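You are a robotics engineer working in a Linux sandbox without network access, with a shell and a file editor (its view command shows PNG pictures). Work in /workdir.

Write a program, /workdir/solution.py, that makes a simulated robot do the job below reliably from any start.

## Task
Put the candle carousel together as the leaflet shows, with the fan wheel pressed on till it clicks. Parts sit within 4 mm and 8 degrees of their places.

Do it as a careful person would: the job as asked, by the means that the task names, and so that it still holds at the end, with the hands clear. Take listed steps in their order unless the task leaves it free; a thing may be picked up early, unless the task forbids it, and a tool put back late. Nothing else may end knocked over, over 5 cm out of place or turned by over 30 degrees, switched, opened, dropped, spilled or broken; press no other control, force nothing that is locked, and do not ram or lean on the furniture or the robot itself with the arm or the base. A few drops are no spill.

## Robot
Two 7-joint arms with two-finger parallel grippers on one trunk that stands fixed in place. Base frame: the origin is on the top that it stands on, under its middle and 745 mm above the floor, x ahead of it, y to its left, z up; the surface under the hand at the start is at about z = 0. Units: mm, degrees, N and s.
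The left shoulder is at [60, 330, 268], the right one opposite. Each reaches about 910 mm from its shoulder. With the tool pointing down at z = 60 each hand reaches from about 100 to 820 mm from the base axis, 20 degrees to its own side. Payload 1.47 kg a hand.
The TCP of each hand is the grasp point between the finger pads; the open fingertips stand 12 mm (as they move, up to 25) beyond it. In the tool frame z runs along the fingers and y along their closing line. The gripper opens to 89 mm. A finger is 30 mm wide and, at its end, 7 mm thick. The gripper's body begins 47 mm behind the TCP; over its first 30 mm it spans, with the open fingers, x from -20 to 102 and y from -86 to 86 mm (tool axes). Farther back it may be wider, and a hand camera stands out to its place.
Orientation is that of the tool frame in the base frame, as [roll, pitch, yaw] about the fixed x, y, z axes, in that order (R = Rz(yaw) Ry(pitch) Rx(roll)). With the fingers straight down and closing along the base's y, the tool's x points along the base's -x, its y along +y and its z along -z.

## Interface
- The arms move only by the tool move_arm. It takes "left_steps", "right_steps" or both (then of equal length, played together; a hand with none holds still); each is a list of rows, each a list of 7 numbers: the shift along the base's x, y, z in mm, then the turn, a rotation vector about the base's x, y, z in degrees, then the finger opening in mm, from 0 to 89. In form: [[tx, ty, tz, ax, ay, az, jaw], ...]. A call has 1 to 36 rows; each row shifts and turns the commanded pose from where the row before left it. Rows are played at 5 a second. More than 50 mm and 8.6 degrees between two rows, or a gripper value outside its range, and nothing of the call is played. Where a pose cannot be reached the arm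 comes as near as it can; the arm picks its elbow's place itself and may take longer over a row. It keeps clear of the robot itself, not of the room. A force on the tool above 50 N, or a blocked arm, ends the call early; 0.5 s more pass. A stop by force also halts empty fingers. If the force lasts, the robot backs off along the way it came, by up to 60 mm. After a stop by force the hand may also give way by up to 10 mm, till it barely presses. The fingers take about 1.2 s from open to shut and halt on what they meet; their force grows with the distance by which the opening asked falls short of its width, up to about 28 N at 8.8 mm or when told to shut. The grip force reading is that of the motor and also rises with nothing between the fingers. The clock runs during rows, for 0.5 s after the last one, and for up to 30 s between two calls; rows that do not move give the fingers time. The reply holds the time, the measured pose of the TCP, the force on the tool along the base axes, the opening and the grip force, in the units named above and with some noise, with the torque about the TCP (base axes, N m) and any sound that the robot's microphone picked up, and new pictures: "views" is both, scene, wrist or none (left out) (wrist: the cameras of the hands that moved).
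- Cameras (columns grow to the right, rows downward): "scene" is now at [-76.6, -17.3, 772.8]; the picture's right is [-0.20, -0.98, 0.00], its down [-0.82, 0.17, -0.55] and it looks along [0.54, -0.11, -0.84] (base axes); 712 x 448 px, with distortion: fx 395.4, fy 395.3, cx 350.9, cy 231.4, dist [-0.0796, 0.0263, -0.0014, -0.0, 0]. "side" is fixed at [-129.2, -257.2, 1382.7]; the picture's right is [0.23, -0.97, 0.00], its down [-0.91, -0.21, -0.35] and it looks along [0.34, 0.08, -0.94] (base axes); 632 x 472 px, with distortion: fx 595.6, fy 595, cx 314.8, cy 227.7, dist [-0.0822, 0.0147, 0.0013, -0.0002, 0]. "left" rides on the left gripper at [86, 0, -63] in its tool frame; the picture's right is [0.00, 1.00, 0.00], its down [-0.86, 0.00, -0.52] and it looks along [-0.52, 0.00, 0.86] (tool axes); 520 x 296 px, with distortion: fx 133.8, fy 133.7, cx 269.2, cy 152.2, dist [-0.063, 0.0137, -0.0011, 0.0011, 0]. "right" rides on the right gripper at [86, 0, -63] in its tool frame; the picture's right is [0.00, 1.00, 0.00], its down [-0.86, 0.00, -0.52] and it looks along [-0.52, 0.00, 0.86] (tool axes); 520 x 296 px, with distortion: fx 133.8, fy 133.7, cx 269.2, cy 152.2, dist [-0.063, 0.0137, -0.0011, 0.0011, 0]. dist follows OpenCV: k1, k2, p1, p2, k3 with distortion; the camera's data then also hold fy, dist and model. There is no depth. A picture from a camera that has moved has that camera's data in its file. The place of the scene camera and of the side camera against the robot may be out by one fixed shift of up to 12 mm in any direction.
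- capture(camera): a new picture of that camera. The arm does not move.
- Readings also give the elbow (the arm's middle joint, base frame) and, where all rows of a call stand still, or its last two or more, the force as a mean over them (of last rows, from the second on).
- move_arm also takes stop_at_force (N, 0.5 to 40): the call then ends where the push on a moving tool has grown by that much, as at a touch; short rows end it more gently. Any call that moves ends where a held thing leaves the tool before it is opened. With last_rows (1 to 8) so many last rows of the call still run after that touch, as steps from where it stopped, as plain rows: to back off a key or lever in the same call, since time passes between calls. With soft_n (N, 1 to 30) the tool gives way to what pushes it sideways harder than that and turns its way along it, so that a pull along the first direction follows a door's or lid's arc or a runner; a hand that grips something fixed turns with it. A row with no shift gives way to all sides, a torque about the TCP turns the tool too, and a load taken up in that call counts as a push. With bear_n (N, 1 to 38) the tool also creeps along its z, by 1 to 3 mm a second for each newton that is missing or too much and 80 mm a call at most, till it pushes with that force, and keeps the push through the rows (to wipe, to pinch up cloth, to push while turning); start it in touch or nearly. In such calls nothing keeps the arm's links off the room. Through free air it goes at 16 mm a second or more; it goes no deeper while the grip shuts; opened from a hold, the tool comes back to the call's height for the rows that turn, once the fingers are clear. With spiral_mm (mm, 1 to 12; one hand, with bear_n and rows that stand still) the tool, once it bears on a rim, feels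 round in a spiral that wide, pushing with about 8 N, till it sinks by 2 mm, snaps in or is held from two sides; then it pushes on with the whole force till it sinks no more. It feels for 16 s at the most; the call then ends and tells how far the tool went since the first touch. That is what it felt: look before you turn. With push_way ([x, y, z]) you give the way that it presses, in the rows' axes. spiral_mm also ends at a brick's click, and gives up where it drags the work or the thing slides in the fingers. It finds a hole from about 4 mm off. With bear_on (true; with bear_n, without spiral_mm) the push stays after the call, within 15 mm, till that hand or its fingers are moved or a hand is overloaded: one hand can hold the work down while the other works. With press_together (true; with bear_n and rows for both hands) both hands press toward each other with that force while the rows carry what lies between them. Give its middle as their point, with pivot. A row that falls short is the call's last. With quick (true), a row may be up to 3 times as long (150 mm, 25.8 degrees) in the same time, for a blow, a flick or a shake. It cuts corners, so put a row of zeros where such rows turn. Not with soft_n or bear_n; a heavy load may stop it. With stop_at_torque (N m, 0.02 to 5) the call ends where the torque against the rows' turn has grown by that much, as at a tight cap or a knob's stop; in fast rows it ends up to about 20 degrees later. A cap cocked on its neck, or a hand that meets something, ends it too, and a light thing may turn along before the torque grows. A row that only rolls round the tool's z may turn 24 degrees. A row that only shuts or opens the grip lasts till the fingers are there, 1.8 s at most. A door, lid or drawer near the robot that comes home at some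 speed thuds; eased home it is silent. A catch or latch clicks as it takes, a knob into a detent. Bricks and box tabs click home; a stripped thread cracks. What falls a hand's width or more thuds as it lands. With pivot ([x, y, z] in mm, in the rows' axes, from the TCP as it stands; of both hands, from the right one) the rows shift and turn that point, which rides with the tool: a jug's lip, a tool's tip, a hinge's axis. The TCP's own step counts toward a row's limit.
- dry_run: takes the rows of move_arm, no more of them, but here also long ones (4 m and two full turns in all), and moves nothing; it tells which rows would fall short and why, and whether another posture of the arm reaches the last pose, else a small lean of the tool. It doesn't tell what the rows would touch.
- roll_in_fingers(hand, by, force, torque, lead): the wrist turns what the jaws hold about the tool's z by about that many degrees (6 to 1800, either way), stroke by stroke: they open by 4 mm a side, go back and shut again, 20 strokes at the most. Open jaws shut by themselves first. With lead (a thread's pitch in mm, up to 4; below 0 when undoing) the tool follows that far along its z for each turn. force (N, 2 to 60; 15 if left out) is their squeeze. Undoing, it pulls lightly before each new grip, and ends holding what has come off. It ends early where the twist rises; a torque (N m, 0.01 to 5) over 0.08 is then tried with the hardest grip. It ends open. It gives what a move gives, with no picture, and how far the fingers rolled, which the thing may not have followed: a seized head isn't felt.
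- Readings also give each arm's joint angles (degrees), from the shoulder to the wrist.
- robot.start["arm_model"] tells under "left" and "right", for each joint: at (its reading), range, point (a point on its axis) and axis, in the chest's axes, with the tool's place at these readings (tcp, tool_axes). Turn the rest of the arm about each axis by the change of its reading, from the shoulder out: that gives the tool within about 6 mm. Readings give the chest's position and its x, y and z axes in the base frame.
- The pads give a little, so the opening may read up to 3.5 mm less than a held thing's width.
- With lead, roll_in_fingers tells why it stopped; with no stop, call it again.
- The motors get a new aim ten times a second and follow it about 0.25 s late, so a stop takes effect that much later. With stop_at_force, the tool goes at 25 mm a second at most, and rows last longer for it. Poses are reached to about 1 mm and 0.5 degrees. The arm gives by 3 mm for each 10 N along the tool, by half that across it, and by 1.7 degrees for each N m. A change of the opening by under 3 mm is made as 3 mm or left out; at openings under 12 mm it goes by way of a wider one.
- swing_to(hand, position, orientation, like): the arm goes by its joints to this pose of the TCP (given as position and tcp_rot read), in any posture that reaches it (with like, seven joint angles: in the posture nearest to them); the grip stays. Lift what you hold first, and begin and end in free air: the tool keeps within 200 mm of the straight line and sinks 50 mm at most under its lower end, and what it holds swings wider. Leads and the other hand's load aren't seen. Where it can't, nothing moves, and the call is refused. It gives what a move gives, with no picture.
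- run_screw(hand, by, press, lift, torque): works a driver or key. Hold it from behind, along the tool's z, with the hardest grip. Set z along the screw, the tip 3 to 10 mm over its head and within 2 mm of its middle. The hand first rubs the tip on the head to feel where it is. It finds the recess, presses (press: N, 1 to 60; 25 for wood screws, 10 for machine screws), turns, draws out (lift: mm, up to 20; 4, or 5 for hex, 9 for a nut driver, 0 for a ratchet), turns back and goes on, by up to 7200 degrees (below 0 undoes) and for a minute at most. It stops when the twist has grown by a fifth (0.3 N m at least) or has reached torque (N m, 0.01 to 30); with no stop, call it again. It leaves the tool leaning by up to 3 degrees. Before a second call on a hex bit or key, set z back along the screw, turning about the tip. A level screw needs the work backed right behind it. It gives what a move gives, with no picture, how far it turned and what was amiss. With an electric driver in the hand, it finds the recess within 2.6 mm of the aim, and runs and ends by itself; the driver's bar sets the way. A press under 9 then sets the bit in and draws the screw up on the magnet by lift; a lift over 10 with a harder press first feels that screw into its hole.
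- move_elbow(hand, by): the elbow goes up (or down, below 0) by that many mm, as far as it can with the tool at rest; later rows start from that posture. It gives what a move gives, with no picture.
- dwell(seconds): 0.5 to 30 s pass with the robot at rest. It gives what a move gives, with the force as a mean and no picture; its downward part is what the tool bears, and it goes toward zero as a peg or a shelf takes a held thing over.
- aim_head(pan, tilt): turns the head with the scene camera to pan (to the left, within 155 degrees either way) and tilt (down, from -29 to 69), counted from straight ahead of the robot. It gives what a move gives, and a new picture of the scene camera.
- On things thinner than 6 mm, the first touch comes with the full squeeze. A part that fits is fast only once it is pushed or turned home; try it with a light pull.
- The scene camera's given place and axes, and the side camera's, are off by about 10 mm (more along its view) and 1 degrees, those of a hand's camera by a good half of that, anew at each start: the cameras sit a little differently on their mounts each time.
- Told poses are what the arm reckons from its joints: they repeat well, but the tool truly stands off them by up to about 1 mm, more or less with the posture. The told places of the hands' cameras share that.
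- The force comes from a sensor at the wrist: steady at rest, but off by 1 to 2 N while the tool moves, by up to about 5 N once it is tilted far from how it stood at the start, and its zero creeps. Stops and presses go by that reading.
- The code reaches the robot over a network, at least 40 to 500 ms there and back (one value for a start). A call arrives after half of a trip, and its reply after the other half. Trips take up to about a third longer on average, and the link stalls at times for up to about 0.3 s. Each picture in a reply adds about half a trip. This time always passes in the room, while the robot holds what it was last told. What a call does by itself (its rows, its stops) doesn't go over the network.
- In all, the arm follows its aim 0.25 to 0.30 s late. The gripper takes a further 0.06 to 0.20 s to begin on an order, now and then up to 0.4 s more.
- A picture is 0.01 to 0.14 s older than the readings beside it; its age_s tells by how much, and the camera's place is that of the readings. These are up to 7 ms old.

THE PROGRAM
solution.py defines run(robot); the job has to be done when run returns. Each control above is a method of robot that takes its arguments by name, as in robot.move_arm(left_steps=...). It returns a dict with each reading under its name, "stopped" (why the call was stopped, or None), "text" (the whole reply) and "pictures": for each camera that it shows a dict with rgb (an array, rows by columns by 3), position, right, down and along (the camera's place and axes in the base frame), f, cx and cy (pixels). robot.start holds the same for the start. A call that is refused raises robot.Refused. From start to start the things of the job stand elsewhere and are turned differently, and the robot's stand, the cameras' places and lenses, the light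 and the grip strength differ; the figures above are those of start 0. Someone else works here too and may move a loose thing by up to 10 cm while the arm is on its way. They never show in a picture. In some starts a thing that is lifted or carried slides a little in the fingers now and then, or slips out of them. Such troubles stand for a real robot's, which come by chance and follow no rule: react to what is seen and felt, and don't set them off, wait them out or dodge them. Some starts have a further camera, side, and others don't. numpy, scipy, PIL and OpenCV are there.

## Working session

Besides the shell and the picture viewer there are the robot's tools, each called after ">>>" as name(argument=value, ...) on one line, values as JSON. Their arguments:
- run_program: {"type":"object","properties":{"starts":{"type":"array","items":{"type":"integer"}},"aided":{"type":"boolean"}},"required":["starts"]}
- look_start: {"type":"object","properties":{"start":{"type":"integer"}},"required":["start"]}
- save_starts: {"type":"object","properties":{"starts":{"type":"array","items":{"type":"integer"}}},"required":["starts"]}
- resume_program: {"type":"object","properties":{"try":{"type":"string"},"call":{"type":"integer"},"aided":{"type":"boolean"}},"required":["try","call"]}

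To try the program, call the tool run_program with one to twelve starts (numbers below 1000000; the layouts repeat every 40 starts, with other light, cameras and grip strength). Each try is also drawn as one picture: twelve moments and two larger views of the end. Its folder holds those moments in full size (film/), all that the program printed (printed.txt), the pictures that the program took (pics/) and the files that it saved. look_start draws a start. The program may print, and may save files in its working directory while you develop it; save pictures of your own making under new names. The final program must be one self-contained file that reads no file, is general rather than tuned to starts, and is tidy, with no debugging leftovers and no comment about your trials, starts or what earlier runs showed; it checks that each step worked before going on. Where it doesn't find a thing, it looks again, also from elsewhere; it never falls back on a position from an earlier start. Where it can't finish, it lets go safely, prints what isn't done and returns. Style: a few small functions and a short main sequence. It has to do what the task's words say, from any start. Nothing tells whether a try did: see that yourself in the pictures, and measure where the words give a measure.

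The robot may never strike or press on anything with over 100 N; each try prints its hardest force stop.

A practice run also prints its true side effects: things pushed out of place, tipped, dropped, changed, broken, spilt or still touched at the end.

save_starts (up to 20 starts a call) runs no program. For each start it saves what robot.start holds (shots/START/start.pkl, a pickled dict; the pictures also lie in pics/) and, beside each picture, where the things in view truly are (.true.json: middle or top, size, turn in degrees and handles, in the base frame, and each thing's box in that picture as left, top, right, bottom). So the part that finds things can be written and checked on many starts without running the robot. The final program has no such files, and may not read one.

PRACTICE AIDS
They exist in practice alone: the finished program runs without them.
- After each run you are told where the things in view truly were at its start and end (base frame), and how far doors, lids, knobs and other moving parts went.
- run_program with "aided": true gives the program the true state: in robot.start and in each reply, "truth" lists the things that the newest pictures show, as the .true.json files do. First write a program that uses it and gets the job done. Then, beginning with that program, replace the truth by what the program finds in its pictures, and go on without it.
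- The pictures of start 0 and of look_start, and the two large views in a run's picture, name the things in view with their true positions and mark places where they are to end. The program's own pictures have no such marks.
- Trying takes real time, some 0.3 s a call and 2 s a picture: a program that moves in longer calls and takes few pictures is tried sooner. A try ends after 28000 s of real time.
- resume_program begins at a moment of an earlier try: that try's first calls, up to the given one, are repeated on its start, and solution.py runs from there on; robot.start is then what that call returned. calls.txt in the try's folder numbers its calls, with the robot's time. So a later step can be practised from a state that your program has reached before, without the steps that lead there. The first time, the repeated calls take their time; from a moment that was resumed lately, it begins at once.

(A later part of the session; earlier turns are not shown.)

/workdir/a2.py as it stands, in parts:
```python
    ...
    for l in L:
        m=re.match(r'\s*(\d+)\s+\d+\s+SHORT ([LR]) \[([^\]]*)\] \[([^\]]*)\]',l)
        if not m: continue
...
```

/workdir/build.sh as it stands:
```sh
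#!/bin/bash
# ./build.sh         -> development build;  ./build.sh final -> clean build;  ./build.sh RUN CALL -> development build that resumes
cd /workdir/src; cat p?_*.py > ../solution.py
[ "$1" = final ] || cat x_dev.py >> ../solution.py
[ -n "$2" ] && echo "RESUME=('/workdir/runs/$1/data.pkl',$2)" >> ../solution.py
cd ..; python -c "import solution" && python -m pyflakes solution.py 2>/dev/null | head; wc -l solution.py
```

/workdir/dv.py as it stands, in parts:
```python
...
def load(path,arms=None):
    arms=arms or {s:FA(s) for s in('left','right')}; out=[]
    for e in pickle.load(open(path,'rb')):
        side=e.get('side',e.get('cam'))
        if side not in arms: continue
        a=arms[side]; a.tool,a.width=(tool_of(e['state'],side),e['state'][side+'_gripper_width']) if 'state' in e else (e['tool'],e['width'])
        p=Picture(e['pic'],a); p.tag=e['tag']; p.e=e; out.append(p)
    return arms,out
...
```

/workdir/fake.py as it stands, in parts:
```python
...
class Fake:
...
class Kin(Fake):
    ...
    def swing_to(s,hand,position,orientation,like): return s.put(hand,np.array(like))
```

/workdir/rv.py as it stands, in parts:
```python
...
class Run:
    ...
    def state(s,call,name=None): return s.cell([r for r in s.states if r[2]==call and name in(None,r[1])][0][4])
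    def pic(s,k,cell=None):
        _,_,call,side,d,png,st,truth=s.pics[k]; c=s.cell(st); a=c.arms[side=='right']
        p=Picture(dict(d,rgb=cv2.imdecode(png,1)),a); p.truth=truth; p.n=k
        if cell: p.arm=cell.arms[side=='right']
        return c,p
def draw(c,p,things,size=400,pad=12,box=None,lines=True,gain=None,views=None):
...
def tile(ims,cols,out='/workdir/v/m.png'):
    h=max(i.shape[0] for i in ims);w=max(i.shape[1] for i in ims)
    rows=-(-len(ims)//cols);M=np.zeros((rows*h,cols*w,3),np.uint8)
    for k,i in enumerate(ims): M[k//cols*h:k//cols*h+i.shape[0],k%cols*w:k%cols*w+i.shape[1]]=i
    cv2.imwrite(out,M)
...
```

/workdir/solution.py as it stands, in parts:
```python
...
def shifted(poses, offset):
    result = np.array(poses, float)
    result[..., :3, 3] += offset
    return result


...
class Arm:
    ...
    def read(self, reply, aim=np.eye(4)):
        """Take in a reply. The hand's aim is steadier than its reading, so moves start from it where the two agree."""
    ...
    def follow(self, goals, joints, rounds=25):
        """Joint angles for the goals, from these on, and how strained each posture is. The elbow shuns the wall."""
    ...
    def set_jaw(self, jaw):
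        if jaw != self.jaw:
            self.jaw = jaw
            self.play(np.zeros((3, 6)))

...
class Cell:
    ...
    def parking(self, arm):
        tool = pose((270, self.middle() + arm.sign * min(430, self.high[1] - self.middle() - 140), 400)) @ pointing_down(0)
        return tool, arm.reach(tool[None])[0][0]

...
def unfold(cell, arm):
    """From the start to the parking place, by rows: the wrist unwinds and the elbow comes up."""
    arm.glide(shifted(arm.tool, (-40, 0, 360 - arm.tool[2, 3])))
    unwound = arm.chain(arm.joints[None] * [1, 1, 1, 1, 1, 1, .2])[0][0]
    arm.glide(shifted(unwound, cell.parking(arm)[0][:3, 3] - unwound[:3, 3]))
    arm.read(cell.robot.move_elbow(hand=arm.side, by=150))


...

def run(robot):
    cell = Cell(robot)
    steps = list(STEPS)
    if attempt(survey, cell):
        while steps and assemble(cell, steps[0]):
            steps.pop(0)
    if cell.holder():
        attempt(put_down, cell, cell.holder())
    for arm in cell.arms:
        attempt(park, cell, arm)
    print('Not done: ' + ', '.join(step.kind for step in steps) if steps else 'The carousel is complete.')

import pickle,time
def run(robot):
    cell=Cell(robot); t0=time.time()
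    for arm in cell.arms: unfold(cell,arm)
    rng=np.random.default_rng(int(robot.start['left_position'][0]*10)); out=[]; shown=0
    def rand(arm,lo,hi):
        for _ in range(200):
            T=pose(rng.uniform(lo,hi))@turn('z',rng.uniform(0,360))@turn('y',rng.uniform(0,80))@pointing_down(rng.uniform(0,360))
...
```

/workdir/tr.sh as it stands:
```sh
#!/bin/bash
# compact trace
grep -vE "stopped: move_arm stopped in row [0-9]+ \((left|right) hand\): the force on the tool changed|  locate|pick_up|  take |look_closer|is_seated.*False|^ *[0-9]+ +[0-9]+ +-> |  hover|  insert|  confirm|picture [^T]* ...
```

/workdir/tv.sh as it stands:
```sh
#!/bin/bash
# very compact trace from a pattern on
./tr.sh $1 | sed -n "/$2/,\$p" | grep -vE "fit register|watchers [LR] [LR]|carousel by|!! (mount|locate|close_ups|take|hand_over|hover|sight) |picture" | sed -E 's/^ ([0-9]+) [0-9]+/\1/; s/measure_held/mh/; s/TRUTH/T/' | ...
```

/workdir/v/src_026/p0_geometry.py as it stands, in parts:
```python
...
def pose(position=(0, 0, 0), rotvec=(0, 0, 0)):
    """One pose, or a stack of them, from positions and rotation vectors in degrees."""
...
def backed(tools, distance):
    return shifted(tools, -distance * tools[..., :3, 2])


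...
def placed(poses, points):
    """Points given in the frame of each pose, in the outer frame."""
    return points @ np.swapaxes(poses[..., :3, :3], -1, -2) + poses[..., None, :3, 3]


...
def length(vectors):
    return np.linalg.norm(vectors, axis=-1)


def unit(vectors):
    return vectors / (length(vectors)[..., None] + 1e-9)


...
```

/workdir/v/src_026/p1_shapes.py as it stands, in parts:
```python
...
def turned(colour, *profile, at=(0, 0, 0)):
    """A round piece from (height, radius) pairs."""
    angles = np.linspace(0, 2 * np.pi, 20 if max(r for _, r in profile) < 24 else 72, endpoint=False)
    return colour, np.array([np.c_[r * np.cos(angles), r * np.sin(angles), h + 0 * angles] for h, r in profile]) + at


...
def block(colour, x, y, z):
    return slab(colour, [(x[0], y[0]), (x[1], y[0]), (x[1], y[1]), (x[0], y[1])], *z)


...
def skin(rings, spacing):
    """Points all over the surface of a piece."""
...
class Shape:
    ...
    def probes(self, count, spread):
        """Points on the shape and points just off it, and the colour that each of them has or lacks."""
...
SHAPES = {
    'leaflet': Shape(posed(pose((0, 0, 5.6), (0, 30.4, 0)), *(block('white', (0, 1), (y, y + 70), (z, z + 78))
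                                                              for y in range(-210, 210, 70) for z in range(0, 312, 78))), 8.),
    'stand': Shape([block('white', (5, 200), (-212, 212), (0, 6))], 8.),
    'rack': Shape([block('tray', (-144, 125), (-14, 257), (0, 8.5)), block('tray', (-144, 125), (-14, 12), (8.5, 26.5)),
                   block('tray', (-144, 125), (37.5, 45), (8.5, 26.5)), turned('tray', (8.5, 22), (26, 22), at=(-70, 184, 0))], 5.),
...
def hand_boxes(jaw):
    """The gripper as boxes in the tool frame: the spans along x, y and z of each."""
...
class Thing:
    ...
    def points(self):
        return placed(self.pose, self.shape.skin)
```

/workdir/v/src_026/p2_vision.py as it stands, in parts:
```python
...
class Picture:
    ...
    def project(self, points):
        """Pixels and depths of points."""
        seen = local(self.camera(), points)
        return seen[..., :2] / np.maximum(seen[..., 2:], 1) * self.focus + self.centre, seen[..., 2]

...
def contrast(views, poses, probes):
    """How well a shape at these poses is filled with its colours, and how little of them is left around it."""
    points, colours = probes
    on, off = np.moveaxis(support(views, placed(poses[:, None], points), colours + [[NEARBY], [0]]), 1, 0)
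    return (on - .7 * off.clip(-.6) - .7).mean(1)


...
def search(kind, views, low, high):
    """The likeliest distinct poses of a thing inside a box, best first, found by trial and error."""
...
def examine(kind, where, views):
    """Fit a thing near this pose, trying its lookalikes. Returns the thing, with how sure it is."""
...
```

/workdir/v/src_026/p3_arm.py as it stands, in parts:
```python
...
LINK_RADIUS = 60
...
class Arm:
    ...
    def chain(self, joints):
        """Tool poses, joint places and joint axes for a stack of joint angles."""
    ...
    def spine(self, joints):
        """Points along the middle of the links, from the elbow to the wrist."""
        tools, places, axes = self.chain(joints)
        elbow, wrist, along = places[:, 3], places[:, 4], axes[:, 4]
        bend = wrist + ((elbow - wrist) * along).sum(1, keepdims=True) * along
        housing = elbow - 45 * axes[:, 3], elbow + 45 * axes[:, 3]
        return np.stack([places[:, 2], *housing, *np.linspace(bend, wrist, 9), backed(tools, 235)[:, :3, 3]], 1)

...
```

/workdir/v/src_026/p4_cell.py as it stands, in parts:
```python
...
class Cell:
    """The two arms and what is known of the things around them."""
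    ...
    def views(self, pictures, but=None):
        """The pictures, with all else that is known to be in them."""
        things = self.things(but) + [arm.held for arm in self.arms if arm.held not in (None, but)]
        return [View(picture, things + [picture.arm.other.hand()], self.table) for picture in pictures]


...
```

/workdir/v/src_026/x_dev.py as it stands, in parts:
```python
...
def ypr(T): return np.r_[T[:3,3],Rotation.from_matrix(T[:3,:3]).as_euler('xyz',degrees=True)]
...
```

```bash
cd /workdir; export OMP_NUM_THREADS=1; ./build.sh; cat > a3.py <<'E'
from fake import *
import re
np.set_printoptions(suppress=True,precision=0,linewidth=200)
rows=[]
for n in (0,10):
    out=pickle.load(open(f'runs/027_start{n}/self.pkl','rb')); c=Cell(Fake(n))
    sp=lambda a,j:np.r_[np.linspace(a.pivots[0],a.spine(j[None])[0,0],4)[:3],a.spine(j[None])[0],[backed(a.chain(j[None])[0],b)[0,:3,3] for b in(160,90,20)]]
    for o in out:
        a=c.arms[o[1]=='right']; js=o[3]; ja,jo=js[o[1]=='right'],js[o[1]!='right']
        if o[0]=='refused': ja=o[2]; why='REF '+o[4][:30]
        else:
            if o[2]<6: continue
            m=re.search(r'\(row \d+: ([^;]*)',o[4]); why=(m[1] if m else 'none')+(' STOP' if o[6] else '')
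        A,B=sp(a,ja),sp(a.other,jo); D=cdist(A,B); i,k=np.unravel_index(D.argmin(),D.shape)
        T=length(A[:,:2]); own=cdist(np.r_[A[:3],np.linspace(a.pivots[0]*[1,1,0],a.pivots[0],4)],A[11:]); oi,ok=np.unravel_index(own.argmin(),own.shape)
        if 'other' in why: rows.append((why,'other %.0f (%d,%d)'%(D.min(),i,k)))
        elif 'body' in why: rows.append((why,'trunk %.0f (%d) %s'%(T.min(),T.argmin(),A[T.argmin()]),'own %.0f (%d,%d)'%(own.min(),oi,ok+11)))
        else: rows.append((why,'other %.0f (%d,%d)'%(D.min(),i,k),'trunk %.0f (%d) %s'%(T.min(),T.argmin(),A[T.argmin()]),'own %.0f (%d,%d)'%(own.min(),oi,ok+11),ja))
for r in sorted(rows,key=lambda r:r[0]): print(*r)
E
python a3.py | sed 's/the arm would meet//'
```

```text
1779 solution.py
REF it found no way there; nothing other 274 (16,15) trunk 179 (15) [  66. -166.  350.] own 152 (0,16) [ 116.  -59.  -10.  170.  -53.  137. -119.]
REF it found no way there; nothing other 172 (15,1) trunk 138 (8) [132.  40. 522.] own 316 (2,11) [ 76.  28.  -0.  93. -76.  64. -50.]
joint 2, 4 at its end (1 is at the shoulder) other 432 (18,0) trunk 189 (18) [168. -87. 249.] own 125 (0,13) [  70. -116.  -97.  181.  -56.   59.  -79.]
none other 106 (15,15) trunk 178 (10) [170.  52. 604.] own 327 (2,11) [56. 15. 18. 80. -5. 91.  8.]
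none other 105 (18,18) trunk 234 (9) [  55. -228.  581.] own 262 (2,11) [ -6. -36.  30. 133.  52.  54.  52.]
none STOP other 32 (18,18) trunk 213 (5) [ 115. -179.  523.] own 322 (2,11) [49. 23. 14. 86. 75. 48. 90.]
none STOP other 99 (18,18) trunk 219 (9) [193. 104. 578.] own 315 (2,11) [ 47.  13.  17.  94.   7.  76. -40.]
none STOP other 46 (18,18) trunk 125 (11) [ 97.  78. 496.] own 267 (2,11) [ -4. -16.  72. 130.  85.   8.  86.]
none STOP other 114 (18,18) trunk 277 (9) [ 172. -217.  612.] own 297 (2,11) [  29.   -7.   13.  110.   12.   66. -132.]
none STOP other 64 (18,18) trunk 285 (5) [ 158. -237.  537.] own 326 (2,11) [ 14.  20.  34.  82.  16. 103. 127.]
none STOP other 164 (18,18) trunk 250 (18) [250.  20. 351.] own 265 (2,11) [ 14. -22.  14. 131.  53.  92. -71.]
the arm is stretched other 197 (18,0) trunk 155 (4) [143.  60. 373.] own 332 (2,11) [ 62.  60.   8.  24.  22.  96. 143.]
the arm is stretched other 189 (15,18) trunk 99 (4) [ 88.  45. 362.] own 331 (2,11) [ 75.  62.   2.  22.  -8. 112. 130.]
the arm is stretched other 168 (15,12) trunk 106 (4) [ 86.  61. 400.] own 332 (2,11) [  75.   54.    1.   25.   -0.  100. -114.]
the arm is stretched other 277 (16,18) trunk 170 (4) [159.  61. 361.] own 329 (2,11) [ 60.  62.   5.  19.  -3. 100. 127.]
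the arm is stretched other 117 (16,18) trunk 185 (4) [174.  64. 353.] own 322 (2,18) [ 54.  67.  24.  20.  40. 151. 100.]
the arm is stretched other 152 (17,18) trunk 176 (5) [156. -82. 409.] own 328 (2,11) [ 58.  52.   5.  18.   8. 119. -54.]
the arm is stretched other 91 (17,18) trunk 208 (5) [192. -80. 371.] own 330 (2,11) [  51.   61.   11.   21.   42.  121. -100.]
the arm is stretched other 96 (14,4) trunk 130 (5) [119. -52. 367.] own 326 (2,18) [ 68.  61.   5.  19.   4. 148. 144.]
 the other arm other 183 (15,5)
 the other arm other 110 (18,15)
 the other arm other 73 (15,15)
 the other arm other 96 (16,15)
 the other arm other 84 (18,16)
 the other arm other 94 (18,17)
 the other arm other 97 (17,16)
 the other arm other 132 (15,17)
 the other arm other 98 (15,16)
 the other arm other 106 (17,18)
 the other arm other 118 (15,17)
 the other arm other 76 (15,17)
 the other arm other 53 (16,18)
 the other arm other 93 (15,4)
 the other arm other 85 (15,12)
 the other arm other 100 (15,4)
 the other arm other 73 (18,17)
 the other arm other 94 (16,15)
 the other arm other 81 (18,16)
 the other arm other 102 (18,16)
 the other arm other 112 (15,7)
 the other arm other 79 (16,17)
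 the other arm other 95 (16,15)
 the other arm other 65 (15,15)
 the other arm other 86 (18,16)
 the other arm other 91 (15,15)
 the other arm other 102 (18,18)
 the other arm other 93 (18,16)
 the other arm other 178 (18,0)
 the other arm other 162 (16,5)
 the other arm other 90 (15,15)
 the other arm other 109 (16,15)
 the other arm other 100 (15,15)
 the other arm other 151 (18,0)
 the other arm other 126 (15,17)
 the other arm other 121 (18,0)
 the other arm other 102 (16,18)
 the other arm other 74 (15,16)
 the other arm other 102 (15,13)
 the other arm other 133 (14,5)
 the other arm other 132 (15,5)
 the other arm other 99 (14,15)
 the other arm other 107 (18,15)
 the other arm other 109 (17,18)
 the other arm other 101 (15,16)
 the other arm other 87 (17,16)
 the other arm other 100 (15,15)
 the other arm other 94 (17,17)
 the other arm other 121 (18,16)
 the other arm other 107 (15,16)
 the other arm other 113 (15,10)
 the other arm other 86 (16,12)
 the other arm other 97 (15,15)
 the other arm other 109 (18,15)
 the other arm other 170 (15,12)
 the other arm STOP other 101 (18,18)
 the other arm STOP other 83 (18,18)
 the other arm STOP other 85 (17,18)
 the other arm STOP other 109 (18,18)
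 the robot's body trunk 24 (18) [ -5. -24. 365.] own 165 (1,11)
 the robot's body trunk 8 (15) [  7.  -4. 456.] own 245 (2,11)
 the robot's body trunk 6 (15) [  0.   6. 397.] own 205 (0,18)
```

```bash
cd /workdir; export OMP_NUM_THREADS=1; cat > a4.py <<'E'
from rv import *
import re,glob
np.set_printoptions(suppress=True,precision=0,linewidth=200)
names=['f1','f2','f3','f4']*2+['body1','body2','box','cam','wrist']
def parts(a,j,w):
    T=a.chain(j[None])[0][0]; P={}
    for n,b in zip(names,hand_boxes(w)): P.setdefault(n,[]).append(placed(T,skin(block('dark',*b)[1],5)))
    P={k:np.concatenate(v) for k,v in P.items()}; B=LINK_RADIUS*unit(np.random.default_rng(0).normal(size=(600,3)))
    s=a.spine(j[None])[0]
    for n,c in (('elbow',s[:3]),('fore',s[3:12]),('j7',s[12:]),('upper',np.linspace(a.pivots[0],s[0],6)[1:]),('shoulder',a.pivots[:1])): P[n]=(c[:,None]+B).reshape(-1,3)
    P['foot']=placed(pose(a.pivots[0]*[1,1,0]),skin(turned('dark',(0,65),(200,65))[1],6))
    return P,T
def closest(a,ja,wa,jo,wo,k=3):
    (A,TA),(B,TB)=parts(a,ja,wa),parts(a.other,jo,wo); res=[]
    for n,p in A.items():
        t=cKDTree(p)
        for m,q in B.items():
            if n[0]=='f' and n[1].isdigit() and m[0]=='f' and m[1].isdigit(): continue
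            d=t.query(q,distance_upper_bound=150)[0].min(); res.append((d,n,m))
    return '  '.join('%s-%s %.0f'%(n,m,d) for d,n,m in sorted(res)[:k])
if __name__=='__main__':
  for n in (0,10):
    out=pickle.load(open(f'runs/027_start{n}/self.pkl','rb')); c=Cell(Fake(n))
    for o in out:
        a=c.arms[o[1]=='right']; js=o[3]; ja,jo=js[o[1]=='right'],js[o[1]!='right']
        if o[0]!='refused' and o[2]>6 and not o[6] and re.search(r'\(row \d+: the arm would meet the other',o[4]): print(closest(a,ja,89,jo,89,2))
E
python a4.py | sort -t' ' -k2 -n | paste - - | column -t
```

```text
bash: column: command not found
```

```bash
cd /workdir; export OMP_NUM_THREADS=1; python a4.py | sort -t' ' -k2 -n | paste - - 
```

```text
body1-f3 0  body1-f4 1	body2-body1 0  wrist-f4 0
body2-box 0  body2-f4 1	body2-f3 0  body2-f4 0
box-wrist 0  j7-wrist 1	f2-body2 0  body1-fore 0
f2-wrist 0  f4-wrist 1	f2-wrist 0  f4-wrist 1
f4-body2 0  body2-body2 0	f4-wrist 0  wrist-wrist 1
j7-body2 0  wrist-body2 1	j7-cam 0  wrist-cam 1
j7-f3 0  wrist-f4 1	j7-wrist 0  wrist-wrist 1
wrist-body2 0  j7-body2 0	wrist-cam 0  body2-cam 1
wrist-f4 0  j7-f4 1	wrist-f4 0  wrist-body1 1
wrist-fore 0  j7-fore 1	wrist-j7 0  j7-fore 1
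wrist-wrist 0  box-box 1	wrist-wrist 0  f4-body2 0
wrist-wrist 0  j7-j7 1	wrist-wrist 0  j7-wrist 1
wrist-wrist 0  wrist-body2 1	wrist-wrist 0  wrist-j7 1
body2-body1 1  body1-body1 1	body2-fore 1  f1-box 1
body2-wrist 1  box-body2 1	body2-wrist 1  f2-wrist 1
cam-fore 1  f1-body2 9	f1-wrist 1  f2-wrist 2
f1-wrist 1  f2-wrist 2	f2-body2 1  f3-cam 1
f3-wrist 1  f3-j7 1	j7-fore 1  wrist-fore 1
j7-fore 1  wrist-fore 2	j7-wrist 1  wrist-wrist 1
wrist-body2 1  wrist-body1 1	wrist-body2 1  wrist-f4 1
wrist-cam 1  body2-cam 1	wrist-elbow 1  j7-elbow 2
wrist-elbow 1  j7-elbow 2	wrist-fore 1  j7-fore 2
wrist-wrist 1  j7-wrist 1	wrist-wrist 1  wrist-fore 1
wrist-wrist 1  wrist-fore 1	wrist-elbow 2  j7-elbow 13
f1-shoulder 13  f2-shoulder 21	fore-elbow 14  wrist-elbow 24
cam-f2 16  cam-f1 20	f4-shoulder 18  f3-shoulder 23
box-elbow 43  wrist-elbow 52	f4-upper 59  wrist-elbow 61
f1-shoulder 64  f2-shoulder 66	
```

```bash
cd /workdir; export OMP_NUM_THREADS=1; cat > a5.py <<'E'
from a4 import *
cases=[]
want={'026_start10':[625,886,894,948],'026_start13':[676],'026_start14':[830],'026_start15':[842,953,968,1346,1380],'026_start17':[917],'026_start18':[659],'026_start5':[347,351],'026_start9':[256],'026_start12':[883]}
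for name,calls in want.items():
    r=Run(name)
    for l in open(f'runs/{name}/trace.txt'):
        m=re.match(r'\s*(\d+)\s+\d+\s+SHORT ([LR]) \[([^\]]*)\] \[([^\]]*)\]',l)
        if not m or int(m[1]) not in calls: continue
        call=int(m[1]); e=np.array(m[3].split(),float); j=np.array(m[4].split(),float)
        recs=sorted([(p[2],p[6]) for p in r.pics.values()]+[(s[2],s[4]) for s in r.states],key=lambda x:x[0])
        st=[s for c,s in recs if c>=call][0]; c=r.cell(st); a=c.arms[m[2]=='R']; o=a.other
        print(name,call,m[2],closest(a,j,a.width,o.joints,o.width), 'zero',a.pivots[0])
        cases.append((a.side,j.tolist(),o.joints.tolist(),e.tolist(),a.width,o.width))
open('src/x_self2.py','w').write('CASES='+repr(cases).replace('np.float64','')+'''
def run(robot):
    cell=Cell(robot)
    for arm in cell.arms: unfold(cell,arm)
    def to(arm,q):
        T=arm.chain(np.array([q]))[0][0]
        arm.read(robot.swing_to(hand=arm.side,position=T[:3,3].tolist(),orientation=Rotation.from_matrix(T[:3,:3]).as_euler('xyz',degrees=True).tolist(),like=list(q)))
    np.set_printoptions(suppress=True,precision=0)
    for side,j,jo,e,w,wo in CASES:
        arm=cell.arms[side=='right']; way=unit(np.array(e[:3]))
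        try:
            for a in cell.arms: to(a,cell.parking(a)[1].tolist())
            arm.set_jaw(w); arm.other.set_jaw(wo); to(arm.other,jo)
            T=shifted(arm.chain(np.array([j]))[0][0],way*20); q=arm.follow(T[None],np.array([j]),3)[0][0]
            to(arm,q.tolist())
            d=robot.dry_run(**{side+'_steps':[[*map(float,-way*10),0,0,0,w]]*6})
            print(side,np.array(j),arm.joints,d['text'][:150])
        except robot.Refused as x: print(side,np.array(j),'refused',x)
''')
E
python a5.py; cat src/p?_*.py src/x_self2.py > solution.py
```

```text
026_start10 625 R cam-shoulder 20  cam-foot 24  cam-upper 60 zero [  60. -330.  268.]
026_start10 886 L cam-shoulder 29  cam-upper 33  wrist-upper 45 zero [ 60. 330. 268.]
026_start10 894 L cam-foot 53  wrist-shoulder 57  j7-shoulder 58 zero [ 60. 330. 268.]
026_start10 948 L cam-shoulder 38  cam-foot 48  cam-upper 49 zero [ 60. 330. 268.]
026_start13 676 L wrist-upper 53  j7-upper 56  j7-shoulder 74 zero [ 60. 330. 268.]
026_start14 830 L cam-foot 54  j7-shoulder 58  wrist-shoulder 59 zero [ 60. 330. 268.]
026_start15 842 L cam-upper 49  cam-shoulder 62  cam-foot 85 zero [ 60. 330. 268.]
026_start15 953 L cam-shoulder 28  cam-upper 30  f1-body1 40 zero [ 60. 330. 268.]
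026_start15 968 L f1-body1 52  j7-upper 61  wrist-upper 61 zero [ 60. 330. 268.]
026_start15 1346 R f4-foot 26  wrist-shoulder 36  body2-foot 37 zero [  60. -330.  268.]
026_start15 1380 L f1-body1 45  f2-body1 48  cam-shoulder 53 zero [ 60. 330. 268.]
026_start17 917 L cam-upper 55  cam-shoulder 56  j7-upper 64 zero [ 60. 330. 268.]
026_start18 659 L cam-shoulder 76  cam-upper 82  cam-foot 92 zero [ 60. 330. 268.]
026_start5 347 L wrist-f4 87  wrist-f3 98  wrist-body1 104 zero [ 60. 330. 268.]
026_start5 351 L wrist-f4 106  wrist-f3 111  wrist-f2 113 zero [ 60. 330. 268.]
026_start9 256 R wrist-shoulder 43  body2-shoulder 45  body2-foot 49 zero [  60. -330.  268.]
026_start12 883 R f2-body1 72  f1-body1 73  f3-body1 78 zero [  60. -330.  268.]
```

>>> run_program(starts=[10])

```text
start 10: the program ran to its end; ended at 257 s after 114 calls; force stops 0; side effects: none; picture: runs/028_start10/film.png
truly, at the start (base frame, mm): carousel base middle [345.0, -60.0, 9.0], turned -90.0 degrees; red turntable middle [470.0, 130.0, 87.0], turned -90.0 degrees; wooden fir middle [212.0, -64.0, 31.0], turned -88.0 degrees; wooden snowman middle [258.0, 267.0, 28.0], turned -46.0 degrees; wooden bell middle [394.0, 351.0, 25.0], turned 22.0 degrees; turned post middle [500.0, 225.0, 71.0], turned -90.0 degrees; red candle middle [368.0, 105.0, 41.0], turned -90.0 degrees; turned post middle [470.0, 280.0, 71.0], turned -90.0 degrees; red candle middle [368.0, 165.0, 41.0], turned -90.0 degrees; turned post middle [435.0, 225.0, 71.0], turned -90.0 degrees; red candle middle [368.0, 225.0, 41.0], turned -90.0 degrees; green crown piece middle [347.0, -253.0, 31.0], turned -30.0 degrees; fan vane middle [300.0, -402.0, 29.0], turned 90.0 degrees; fan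 vane middle [344.0, -402.0, 29.0], turned 90.0 degrees; fan vane middle [258.0, -493.0, 9.0], turned 165.0 degrees; fan vane middle [434.0, -429.0, 17.0], turned -8.0 degrees
truly, at the end (base frame, mm): carousel base middle [345.0, -60.0, 9.0], turned -90.0 degrees; red turntable middle [470.0, 130.0, 87.0], turned -90.0 degrees; wooden fir middle [212.0, -64.0, 31.0], turned -88.0 degrees; wooden snowman middle [258.0, 267.0, 28.0], turned -46.0 degrees; wooden bell middle [394.0, 351.0, 25.0], turned 22.0 degrees; turned post middle [500.0, 225.0, 71.0], turned -90.0 degrees; red candle middle [368.0, 105.0, 41.0], turned -90.0 degrees; turned post middle [470.0, 280.0, 71.0], turned -90.0 degrees; red candle middle [368.0, 165.0, 41.0], turned -90.0 degrees; turned post middle [435.0, 225.0, 71.0], turned -90.0 degrees; red candle middle [368.0, 225.0, 41.0], turned -90.0 degrees; green crown piece middle [361.0, -265.0, 31.0], turned -50.0 degrees; fan vane middle [293.0, -410.0, 29.0], turned 97.0 degrees; fan vane middle [341.0, -410.0, 29.0], turned 93.0 degrees; fan vane middle [258.0, -493.0, 9.0], turned 165.0 degrees; fan vane middle [433.0, -435.0, 17.0], turned -7.0 degrees
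arm would meet the other arm; short by 10.0 mm and 0.0 degrees; no clear posture reaches the la
left [  18.   63.   76.  115. -151.   87.    2.] [  31.   35.   55.  116. -133.   73.   21.] every row is in reach
left [ 48.   1.  28. 124. -65.  38. -13.] [ 59.  -1.  15. 126. -64.  35. -16.] left hand would fall short: row 3, 4, 5, 6 (row 3: the arm would meet the other arm; short by 9.0 mm and 0.0 degrees; no clear posture reaches the las
left [  58.    8.   20.  120. -141.   44.   48.] refused it found no way there; nothing moved
left [  65.   19.   13.  110. -109.   50.   16.] [  71.   17.    4.  111. -109.   46.   17.] left hand would fall short: row 3, 4, 5, 6 (row 3: the arm would meet the other arm; short by 10.0 mm and 0.0 degrees; no clear posture reaches the la
right [ 75.  25.   6. 103.   0.  67.  76.] [ 76.  22.   3. 104.   1.  68.  75.] right hand would fall short: row 3, 4, 5, 6 (row 3: the arm would meet the other arm; short by 10.0 mm and 0.0 degrees; no clear posture reaches the l
left [  68.    6.    8.  128. -122.   32.   47.] [  69.    4.    4.  128. -122.   30.   46.] left hand would fall short: row 3, 4, 5, 6 (row 3: the arm would meet the other arm; short by 9.0 mm and 0.0 degrees; no clear posture reaches the las
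left [  67.   19.   11.  111. -113.   51.   28.] [  73.   17.    2.  112. -113.   47.   29.] left hand would fall short: row 3, 4, 5, 6 (row 3: the arm would meet the other arm; short by 10.0 mm and 0.0 degrees; no clear posture reaches the la
left [ 63.  -4.   9. 133. -80.  23.  -4.] [ 68.  -7.   2. 137. -80.  23.  -5.] left hand would fall short: row 3, 4, 5, 6 (row 3: the arm would meet the other arm; short by 10.0 mm and 0.0 degrees; no clear posture reaches the la
left [ 66.  74.  20.  24. -19.  83.  14.] [68. 70.  9. 27. -9. 83. 12.] every row is in reach
left [ 67.  78.  17.  21. -16.  82.  13.] [ 68.  79.  10.  21. -10.  80.  12.] left hand would fall short: row 6 (row 6: the arm is stretched; short by 10.0 mm and 0.0 degrees; no clear posture reaches the last pose from here; it
right [62. 28. 19. 96. -8. 77.  5.] [68. 27. 10. 96. -5. 78.  1.] right hand would fall short: row 3, 4, 5, 6 (row 3: the arm would meet the other arm; short by 10.0 mm and 0.0 degrees; no clear posture reaches the l
right [-44. -42. -37. 168.  40.  99. 136.] [-58. -32. -18. 165.  48. 104. 127.] right hand would fall short: row 1, 2, 3, 4, 5, 6 (row 1: the arm would meet the robot's body; short by 5.0 mm and 0.0 degrees; no clear posture reach
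```

```bash
cd /workdir; export OMP_NUM_THREADS=1; ./build.sh; cat > a6.py <<'E'
from fake import *
import re
np.set_printoptions(suppress=True,precision=0,linewidth=200)
exec(open('src/x_self2.py').read().split('def run')[0])
c=Cell(Fake(10)); data=[]
for side,j,jo,e,w,wo in CASES[:13]+CASES[15:16]: data.append((c.arms[side=='right'],np.array(j),np.array(jo)))
for n in (0,10):
    for o in pickle.load(open(f'runs/027_start{n}/self.pkl','rb')):
        js=o[3]
        if o[0]!='refused' and o[2]>6 and not o[6] and re.search(r'\(row \d+: the arm would meet the other',o[4]): data.append((c.arms[o[1]=='right'],js[o[1]=='right'],js[o[1]!='right']))
def segs(a,j):
    T,P,_=a.chain(j[None]); T,P=T[0],P[0]
    pts=[P[0]*[1,1,0],P[0],P[3],P[4],P[6],backed(T,60)[:3,3]]
    return [np.linspace(p,q,40) for p,q in zip(pts,pts[1:])]
N=['foot','upper','fore','w','hand']
for a,j,jo in data:
    A,B=segs(a,j),segs(a.other,jo); r=sorted((cdist(p,q).min(),N[i],N[k],*np.unravel_index(cdist(p,q).argmin(),(40,40))) for i,p in enumerate(A) for k,q in enumerate(B))
    print(' | '.join('%s-%s %.0f (%d,%d)'%(n,m,d,u,v) for d,n,m,u,v in r[:2]))
E
python a6.py | paste - -
```

```text
1779 solution.py
hand-foot 185 (18,39) | hand-upper 185 (18,0)	hand-upper 167 (0,12) | w-upper 167 (39,12)
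hand-upper 186 (0,2) | w-upper 186 (39,2)	hand-foot 207 (27,36) | hand-upper 208 (24,1)
hand-hand 175 (39,39) | hand-upper 196 (0,12)	hand-foot 186 (0,35) | w-foot 186 (39,35)
hand-upper 213 (11,13) | hand-hand 213 (39,39)	hand-hand 182 (39,39) | hand-upper 196 (21,6)
hand-upper 183 (0,9) | w-upper 183 (39,9)	hand-foot 161 (0,36) | w-foot 161 (39,36)
hand-hand 175 (39,39) | hand-foot 223 (35,36)	hand-upper 183 (0,7) | w-upper 183 (39,7)
hand-upper 243 (37,6) | hand-foot 247 (39,39)	hand-foot 169 (0,39) | hand-upper 169 (0,0)
hand-upper 211 (33,16) | w-upper 213 (39,25)	hand-hand 153 (39,0) | hand-w 153 (39,39)
hand-w 101 (0,36) | w-w 101 (39,36)	hand-hand 121 (28,0) | hand-w 121 (28,39)
hand-w 123 (39,36) | hand-hand 123 (39,0)	hand-hand 96 (39,18) | hand-w 101 (27,39)
hand-hand 92 (25,8) | hand-w 93 (19,39)	w-hand 153 (36,39) | hand-hand 153 (0,39)
hand-hand 125 (0,13) | w-hand 125 (39,13)	hand-hand 117 (24,39) | w-hand 129 (39,39)
w-hand 161 (32,39) | hand-hand 162 (0,39)	w-hand 86 (34,24) | hand-hand 87 (0,26)
w-hand 74 (34,39) | hand-hand 76 (0,39)	w-fore 135 (33,12) | hand-fore 136 (0,13)
w-fore 74 (28,20) | hand-fore 81 (0,18)	w-fore 140 (23,12) | hand-fore 149 (0,13)
hand-hand 67 (39,28) | hand-w 93 (39,39)	hand-w 102 (0,20) | w-w 102 (39,20)
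hand-w 101 (39,20) | hand-fore 105 (39,33)	hand-fore 112 (39,32) | hand-w 116 (39,19)
hand-fore 131 (0,15) | w-fore 131 (39,15)	w-hand 79 (36,33) | hand-hand 80 (0,34)
hand-w 133 (0,27) | w-w 133 (39,27)	hand-hand 95 (0,2) | w-hand 95 (39,2)
hand-hand 125 (39,0) | hand-w 125 (39,39)	hand-hand 113 (0,5) | w-hand 113 (39,5)
hand-hand 102 (28,39) | w-hand 107 (39,14)	hand-w 128 (39,30) | hand-hand 131 (39,0)
hand-foot 201 (39,39) | hand-upper 201 (39,0)	hand-upper 164 (39,21) | hand-fore 182 (0,9)
fore-w 153 (39,3) | w-w 153 (0,3)	hand-w 112 (0,8) | w-w 112 (39,8)
w-w 156 (23,38) | w-hand 156 (24,0)	hand-foot 161 (39,39) | hand-upper 161 (39,0)
w-hand 171 (14,26) | fore-hand 171 (39,8)	hand-foot 155 (39,39) | hand-upper 155 (39,0)
hand-hand 120 (0,39) | w-hand 120 (39,39)	hand-hand 74 (0,17) | w-hand 74 (39,17)
hand-fore 132 (0,28) | w-fore 132 (39,28)	w-upper 162 (6,29) | fore-upper 162 (39,31)
hand-upper 184 (0,20) | w-upper 184 (39,20)	w-hand 93 (24,0) | w-w 93 (24,39)
hand-w 134 (39,27) | hand-hand 139 (39,0)	hand-hand 109 (12,39) | w-hand 112 (39,34)
w-hand 117 (24,3) | w-w 117 (22,39)	hand-hand 87 (28,2) | hand-w 87 (26,39)
hand-w 118 (0,36) | w-w 118 (39,36)	hand-hand 91 (13,23) | w-hand 93 (39,13)
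hand-w 136 (39,24) | hand-hand 143 (39,0)	w-hand 130 (6,0) | w-w 130 (6,39)
hand-fore 113 (0,20) | w-fore 113 (39,20)	hand-fore 81 (0,28) | w-fore 81 (39,28)
w-w 157 (8,1) | w-fore 157 (8,39)	hand-w 128 (39,16) | hand-fore 138 (39,39)
hand-hand 181 (0,39) | w-hand 181 (39,39)	
```

```bash
cd /workdir; grep -E "find_parts|find [a-z ]*.*->|no (finial|snowman)|look_closer (finial|snowman|bell)|mount (snowman|finial|bell)" runs/026_start17/trace.txt | sed -E 's/ +/ /g; s/find .*-> /find -> /' | python -c "
import sys,re
for l in sys.stdin:
    if 'find ->' in l: print(l[:12],'find', re.findall(r'((?:finial|snowman|bell)\[ ?\S+ \S+ \S+)[^s]*(s\S+)',l))
    elif 'find_parts' not in l: print(l.strip()[:100])
" | head -50; echo; ./tv.sh 026_start18 "mount vane" | sed -E "s/'clock.*//" | sed -n '1,200p' | grep -A14 -m1 -B6 "no room"; python - <<'E'
import json,glob
for s in (17,15):
  for t in json.load(open(glob.glob(f'/workdir/shots/{s}/pics/*scene.true.json')[0])):
    if any(k in t['name'] for k in('snow','bell','fir','base')): print(s,t['name'],t.get('centre'),t.get('tilt'))
E
```

```text
 70 252 find find [('bell[ 512.5 37.7 1.9', 's0.72'), ('snowman[351.1 356.4 1.4', 's0.69'), ('finial[ 352.3 -120.3 47.', 's0.25')]
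140 340 mount snowman
140 340 look_closer snowman[351.1 356.4 1.4 2.5 -1.2 7.2] s0.69
 154 353 fin find [('snowman[349.4 355.2 -0.4', 's0.54')]
188 395 mount snowman
188 395 look_closer snowman[320.1 -30.6 24.5 0.2 0.2 52.9] s0.54
 198 407 fin find [('snowman[317.8 -32.3 24.', 's0.31')]
 227 470 fin find [('bell[511.9 37.5 1.8', 's0.70'), ('snowman[ 318.1 -30.8 24.5', 's0.41')]
227 470 look_closer snowman[ 318.1 -30.8 24.5 -1.4 -0.1 -125. ] s0.41
 236 489 fin find []
 266 550 fin find [('bell[512.4 37.9 1.5', 's0.65'), ('snowman[319.1 -31.8 25.', 's0.45')]
266 550 look_closer snowman[319.1 -31.8 25. 0.2 0.3 119.6] s0.45
 275 568 fin find [('snowman[318.6 -30.8 24.2', 's0.32')]
275 568 !! locate no snowman is to be seen
275 568 !! mount no snowman is to be seen
275 568 mount snowman
 304 619 fin find [('bell[512.6 36.9 1.4', 's0.66'), ('snowman[319.1 -31.1 25.3', 's0.51')]
304 619 look_closer snowman[319.1 -31.1 25.3 -0.2 -0.2 167.1] s0.51
 313 637 fin find []
 342 698 fin find [('bell[513.3 38. 2.8', 's0.67'), ('snowman[318.3 -31.2 24.9', 's0.49')]
342 698 look_closer snowman[318.3 -31.2 24.9 -0.8 0.5 -76.5] s0.49
 352 715 fin find [('snowman[ 318.6 -31.4 24.2', 's0.38')]
352 715 mount bell
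352 715 look_closer bell[513.3 38. 2.8 6.1 -5.5 -26.6] s0.67
 360 722 fin find [('bell[512.1 37.9 0.2', 's0.53')]
 429 808 fin find []
 468 849 fin find []
 982 1517 fi find []
1018 1555 fi find []
1062 1615 mount finial
1092 1647 fi find []
1123 1680 fi find []
1123 1680 !! locate no finial is to be seen
1123 1680 !! mount no finial is to be seen
1123 1680 mount finial
1152 1712 fi find []
1181 1744 fi find []
1181 1744 !! locate no finial is to be seen
1181 1744 !! mount no finial is to be seen
1181 1744 mount finial
1210 1777 fi find []
1240 1811 fi find []
1240 1811 !! locate no finial is to be seen
1240 1811 !! mount no finial is to be seen
1240 1811 mount finial
1270 1842 fi find []
1299 1874 fi find []
1299 1874 !! locate no finial is to be seen
1299 1874 !! mount no finial is to be seen
1299 1874 mount finial

720 hold L w9.9 [0.6 0.6 -1.7 0.1 0.6 0.3] 
731 hold L w9.9 [-3.5 0.6 2.8 0.1 1.1 0.1] 
mh-> 1.27 738 seen vane[304.1 -42.7 168. 0. 0. 34.9] s0.51
738 SEATED
738 mount vane
748 seen vane[220.6 -424. 3.9 -36.9 7. -119.9] s0.63
748 !! plan_pick there is no room to grip the vane
748 drag vane[220.6 -424. 3.9 -36.9 7. -119.9] s0.63
748 mount vane
756 seen vane[221.7 -424.5 3.3 -33.7 8. -119.9] s0.61
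756 !! plan_pick there is no room to grip the vane
756 drag vane[221.7 -424.5 3.3 -33.7 8. -119.9] s0.61
756 mount vane
765 seen vane[221.7 -424. 3.6 -35. 7.8 -120. ] s0.69
765 !! plan_pick there is no room to grip the vane
765 drag vane[221.7 -424. 3.6 -35. 7.8 -120. ] s0.69
765 mount vane
773 seen vane[220.8 -424. 3.5 -36.3 7.1 -119.8] s0.64
773 !! plan_pick there is no room to grip the vane
773 drag vane[220.8 -424. 3.5 -36.3 7.1 -119.8] s0.64
773 mount vaneTraceback (most recent call last):
  File "<stdin>", line 4, in <module>
  File "<stdin>", line 4, in <genexpr>
TypeError: string indices must be integers, not 'str'
```

```bash
cd /workdir; export OMP_NUM_THREADS=1; cat > a7.py <<'E'
from rv import *
import sys
r=Run(sys.argv[1]); ks=[int(k) for k in sys.argv[2].split(',')]
ims=[]
for k in ks:
    c,p=r.pic(k); im=p.rgb[::-1,::-1,::-1].astype(float); im=(255*(im/np.percentile(im,99.5)).clip(0,1)**.8).astype(np.uint8).copy(); cv2.putText(im,str(k),(3,14),0,.5,(255,255,255)); ims.append(im)
tile(ims,3)
E
grep picture runs/026_start17/trace.txt | awk '$1>1062 && $1<1093 {printf "%s,",$4}'; python a7.py 026_start17 1,2,3,4,5,6,7,8,9,10,11,12
```

```text
235,236,237,238,239,240,241,242,243,244,245,246,
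```

View /workdir/v/m.png

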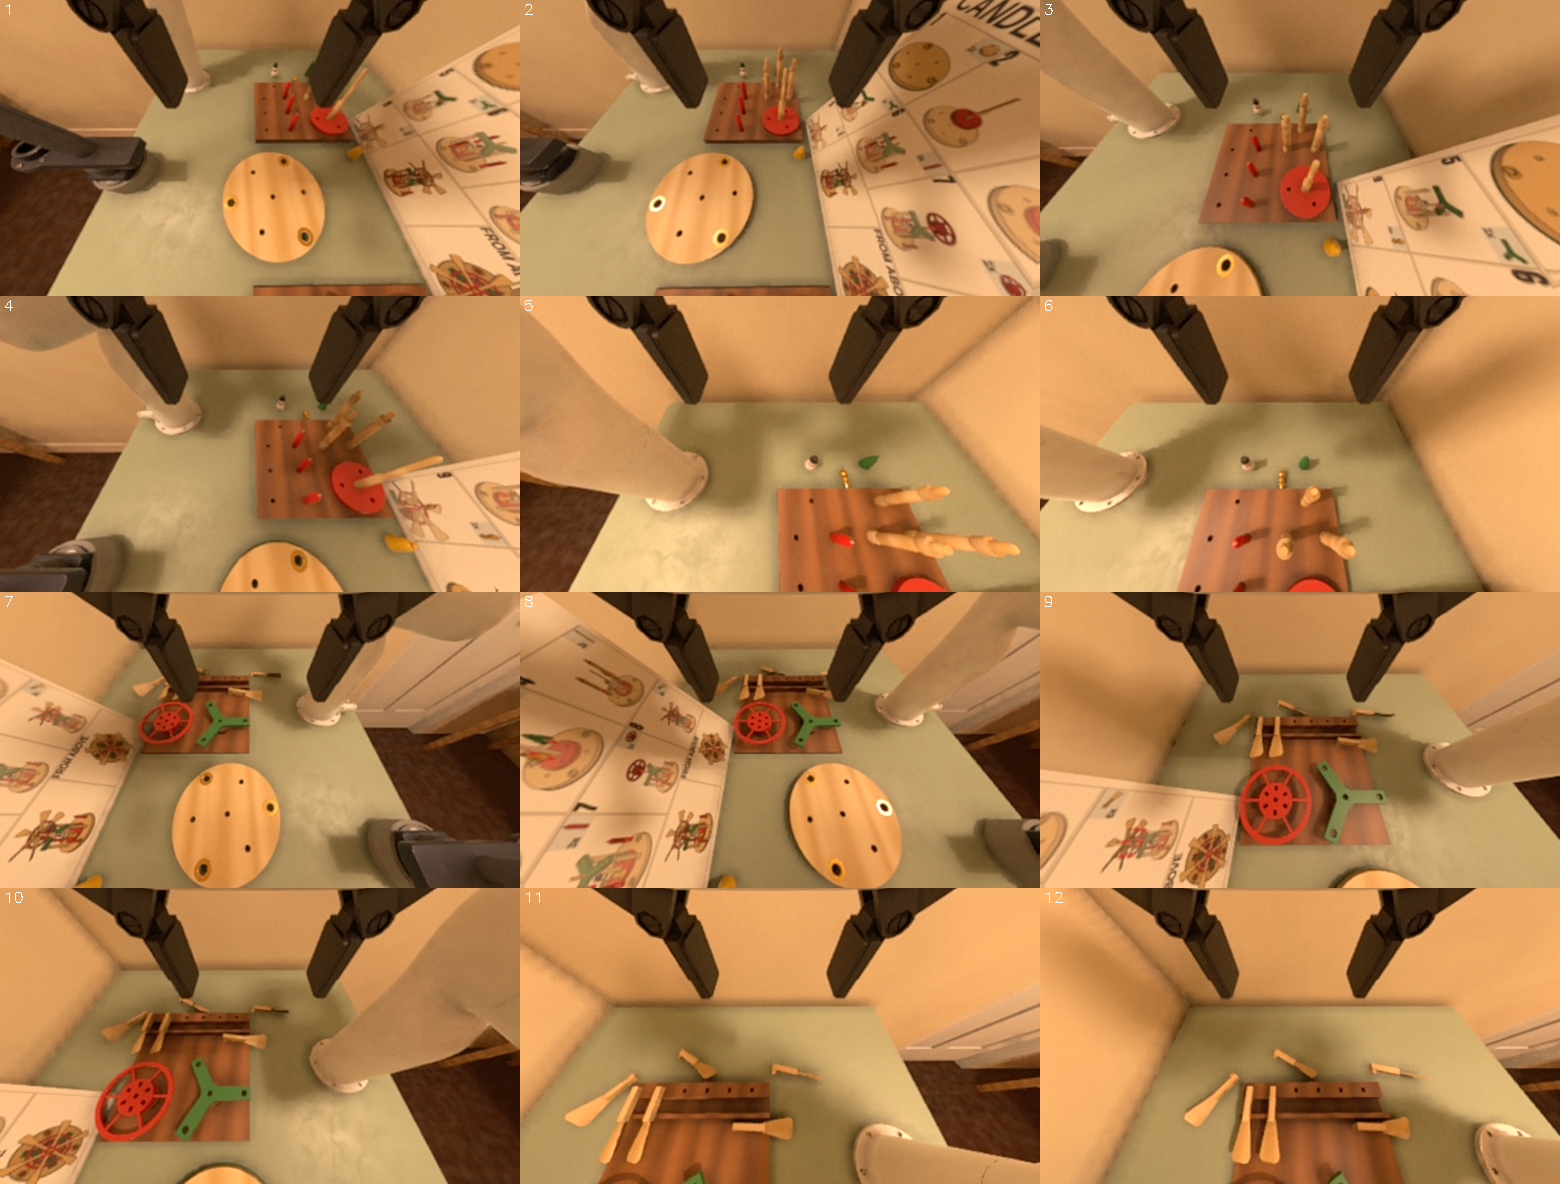

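```bash
cd /workdir; export OMP_NUM_THREADS=1; cat > a8.py <<'E'
from rv import *
r=Run('026_start17'); c=r.state(1062,'mount'); P=[r.pic(k,c)[1] for k in range(235,247)]
c.loose=[]; V=c.views(P)
t=time.time(); S=search('finial',V,(20,c.low[1],0),(*c.high[:2],140)); print(time.time()-t,len(S))
pr=SHAPES['finial'].probes(300,8)
for w in S[:4]: e=examine('finial',w,V); print(ypr(w),contrast(V,w[None],pr),ypr(e.pose),'%.2f'%e.sure)
S=search('finial',V,(340,280,0),(460,400,40))
for w in S[:3]: e=examine('finial',w,V); print('loc',ypr(w),contrast(V,w[None],pr),ypr(e.pose),'%.2f'%e.sure,contrast(V,e.pose[None],pr))
e=examine('finial',S[0],V); c.loose=[e]
ims=[]
for p in P[2:6]:
    ims.append(draw(c,p,[e],size=300,pad=10,lines=False)); px=p.project(e.points())[0]; lo=np.maximum(px.min(0)-10,0).astype(int); hi=(px.max(0)+10).astype(int)
for p in P[2:6]: ims.append(draw(c,p,[e],size=300,pad=10))
for p in P[2:6]:
    px=p.project(placed(e.pose,e.shape.corners))[0]; lo=np.maximum(px.min(0)-10,0).astype(int); hi=(px.max(0)+10).astype(int); s=p.shares[[7,3,4]][:,lo[1]:hi[1],lo[0]:hi[0]].transpose(1,2,0)[::-1,::-1]; f=300/max(s.shape[:2]); ims.append(cv2.resize(s,None,fx=f,fy=f,interpolation=0))
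tile(ims,4)
E
python a8.py
```

```text
0.8433716297149658 13
[ 436.5  335.4  -23.7   18.     9.  -107.2] [0.1] [ 421.   336.1   14.1 -151.8   13.  -105.2] -0.95
[ 354.5 -114.3    7.9    3.1  -26.5  135.8] [-0.3] [ 353.4 -119.1   15.7   17.5  -19.1  136.4] -0.04
[213.7 -76.4  25.2 -29.1   2.8 -35.7] [-0.2] [214.3 -74.5  29.2 -23.5  -1.6 -36. ] 0.28
[ 379.  -119.4   56.6  -20.5  -15.5  -79.9] [-0.2] [ 379.2 -115.8   60.8  -14.1  -12.6  -80.6] -0.04
loc [435.3 337.4 -24.   -3.2 -17.2  24.7] [0.2] [443.6 341.5 -25.1  -4.8 -31.3  24.6] -0.92 [-0.1]
```

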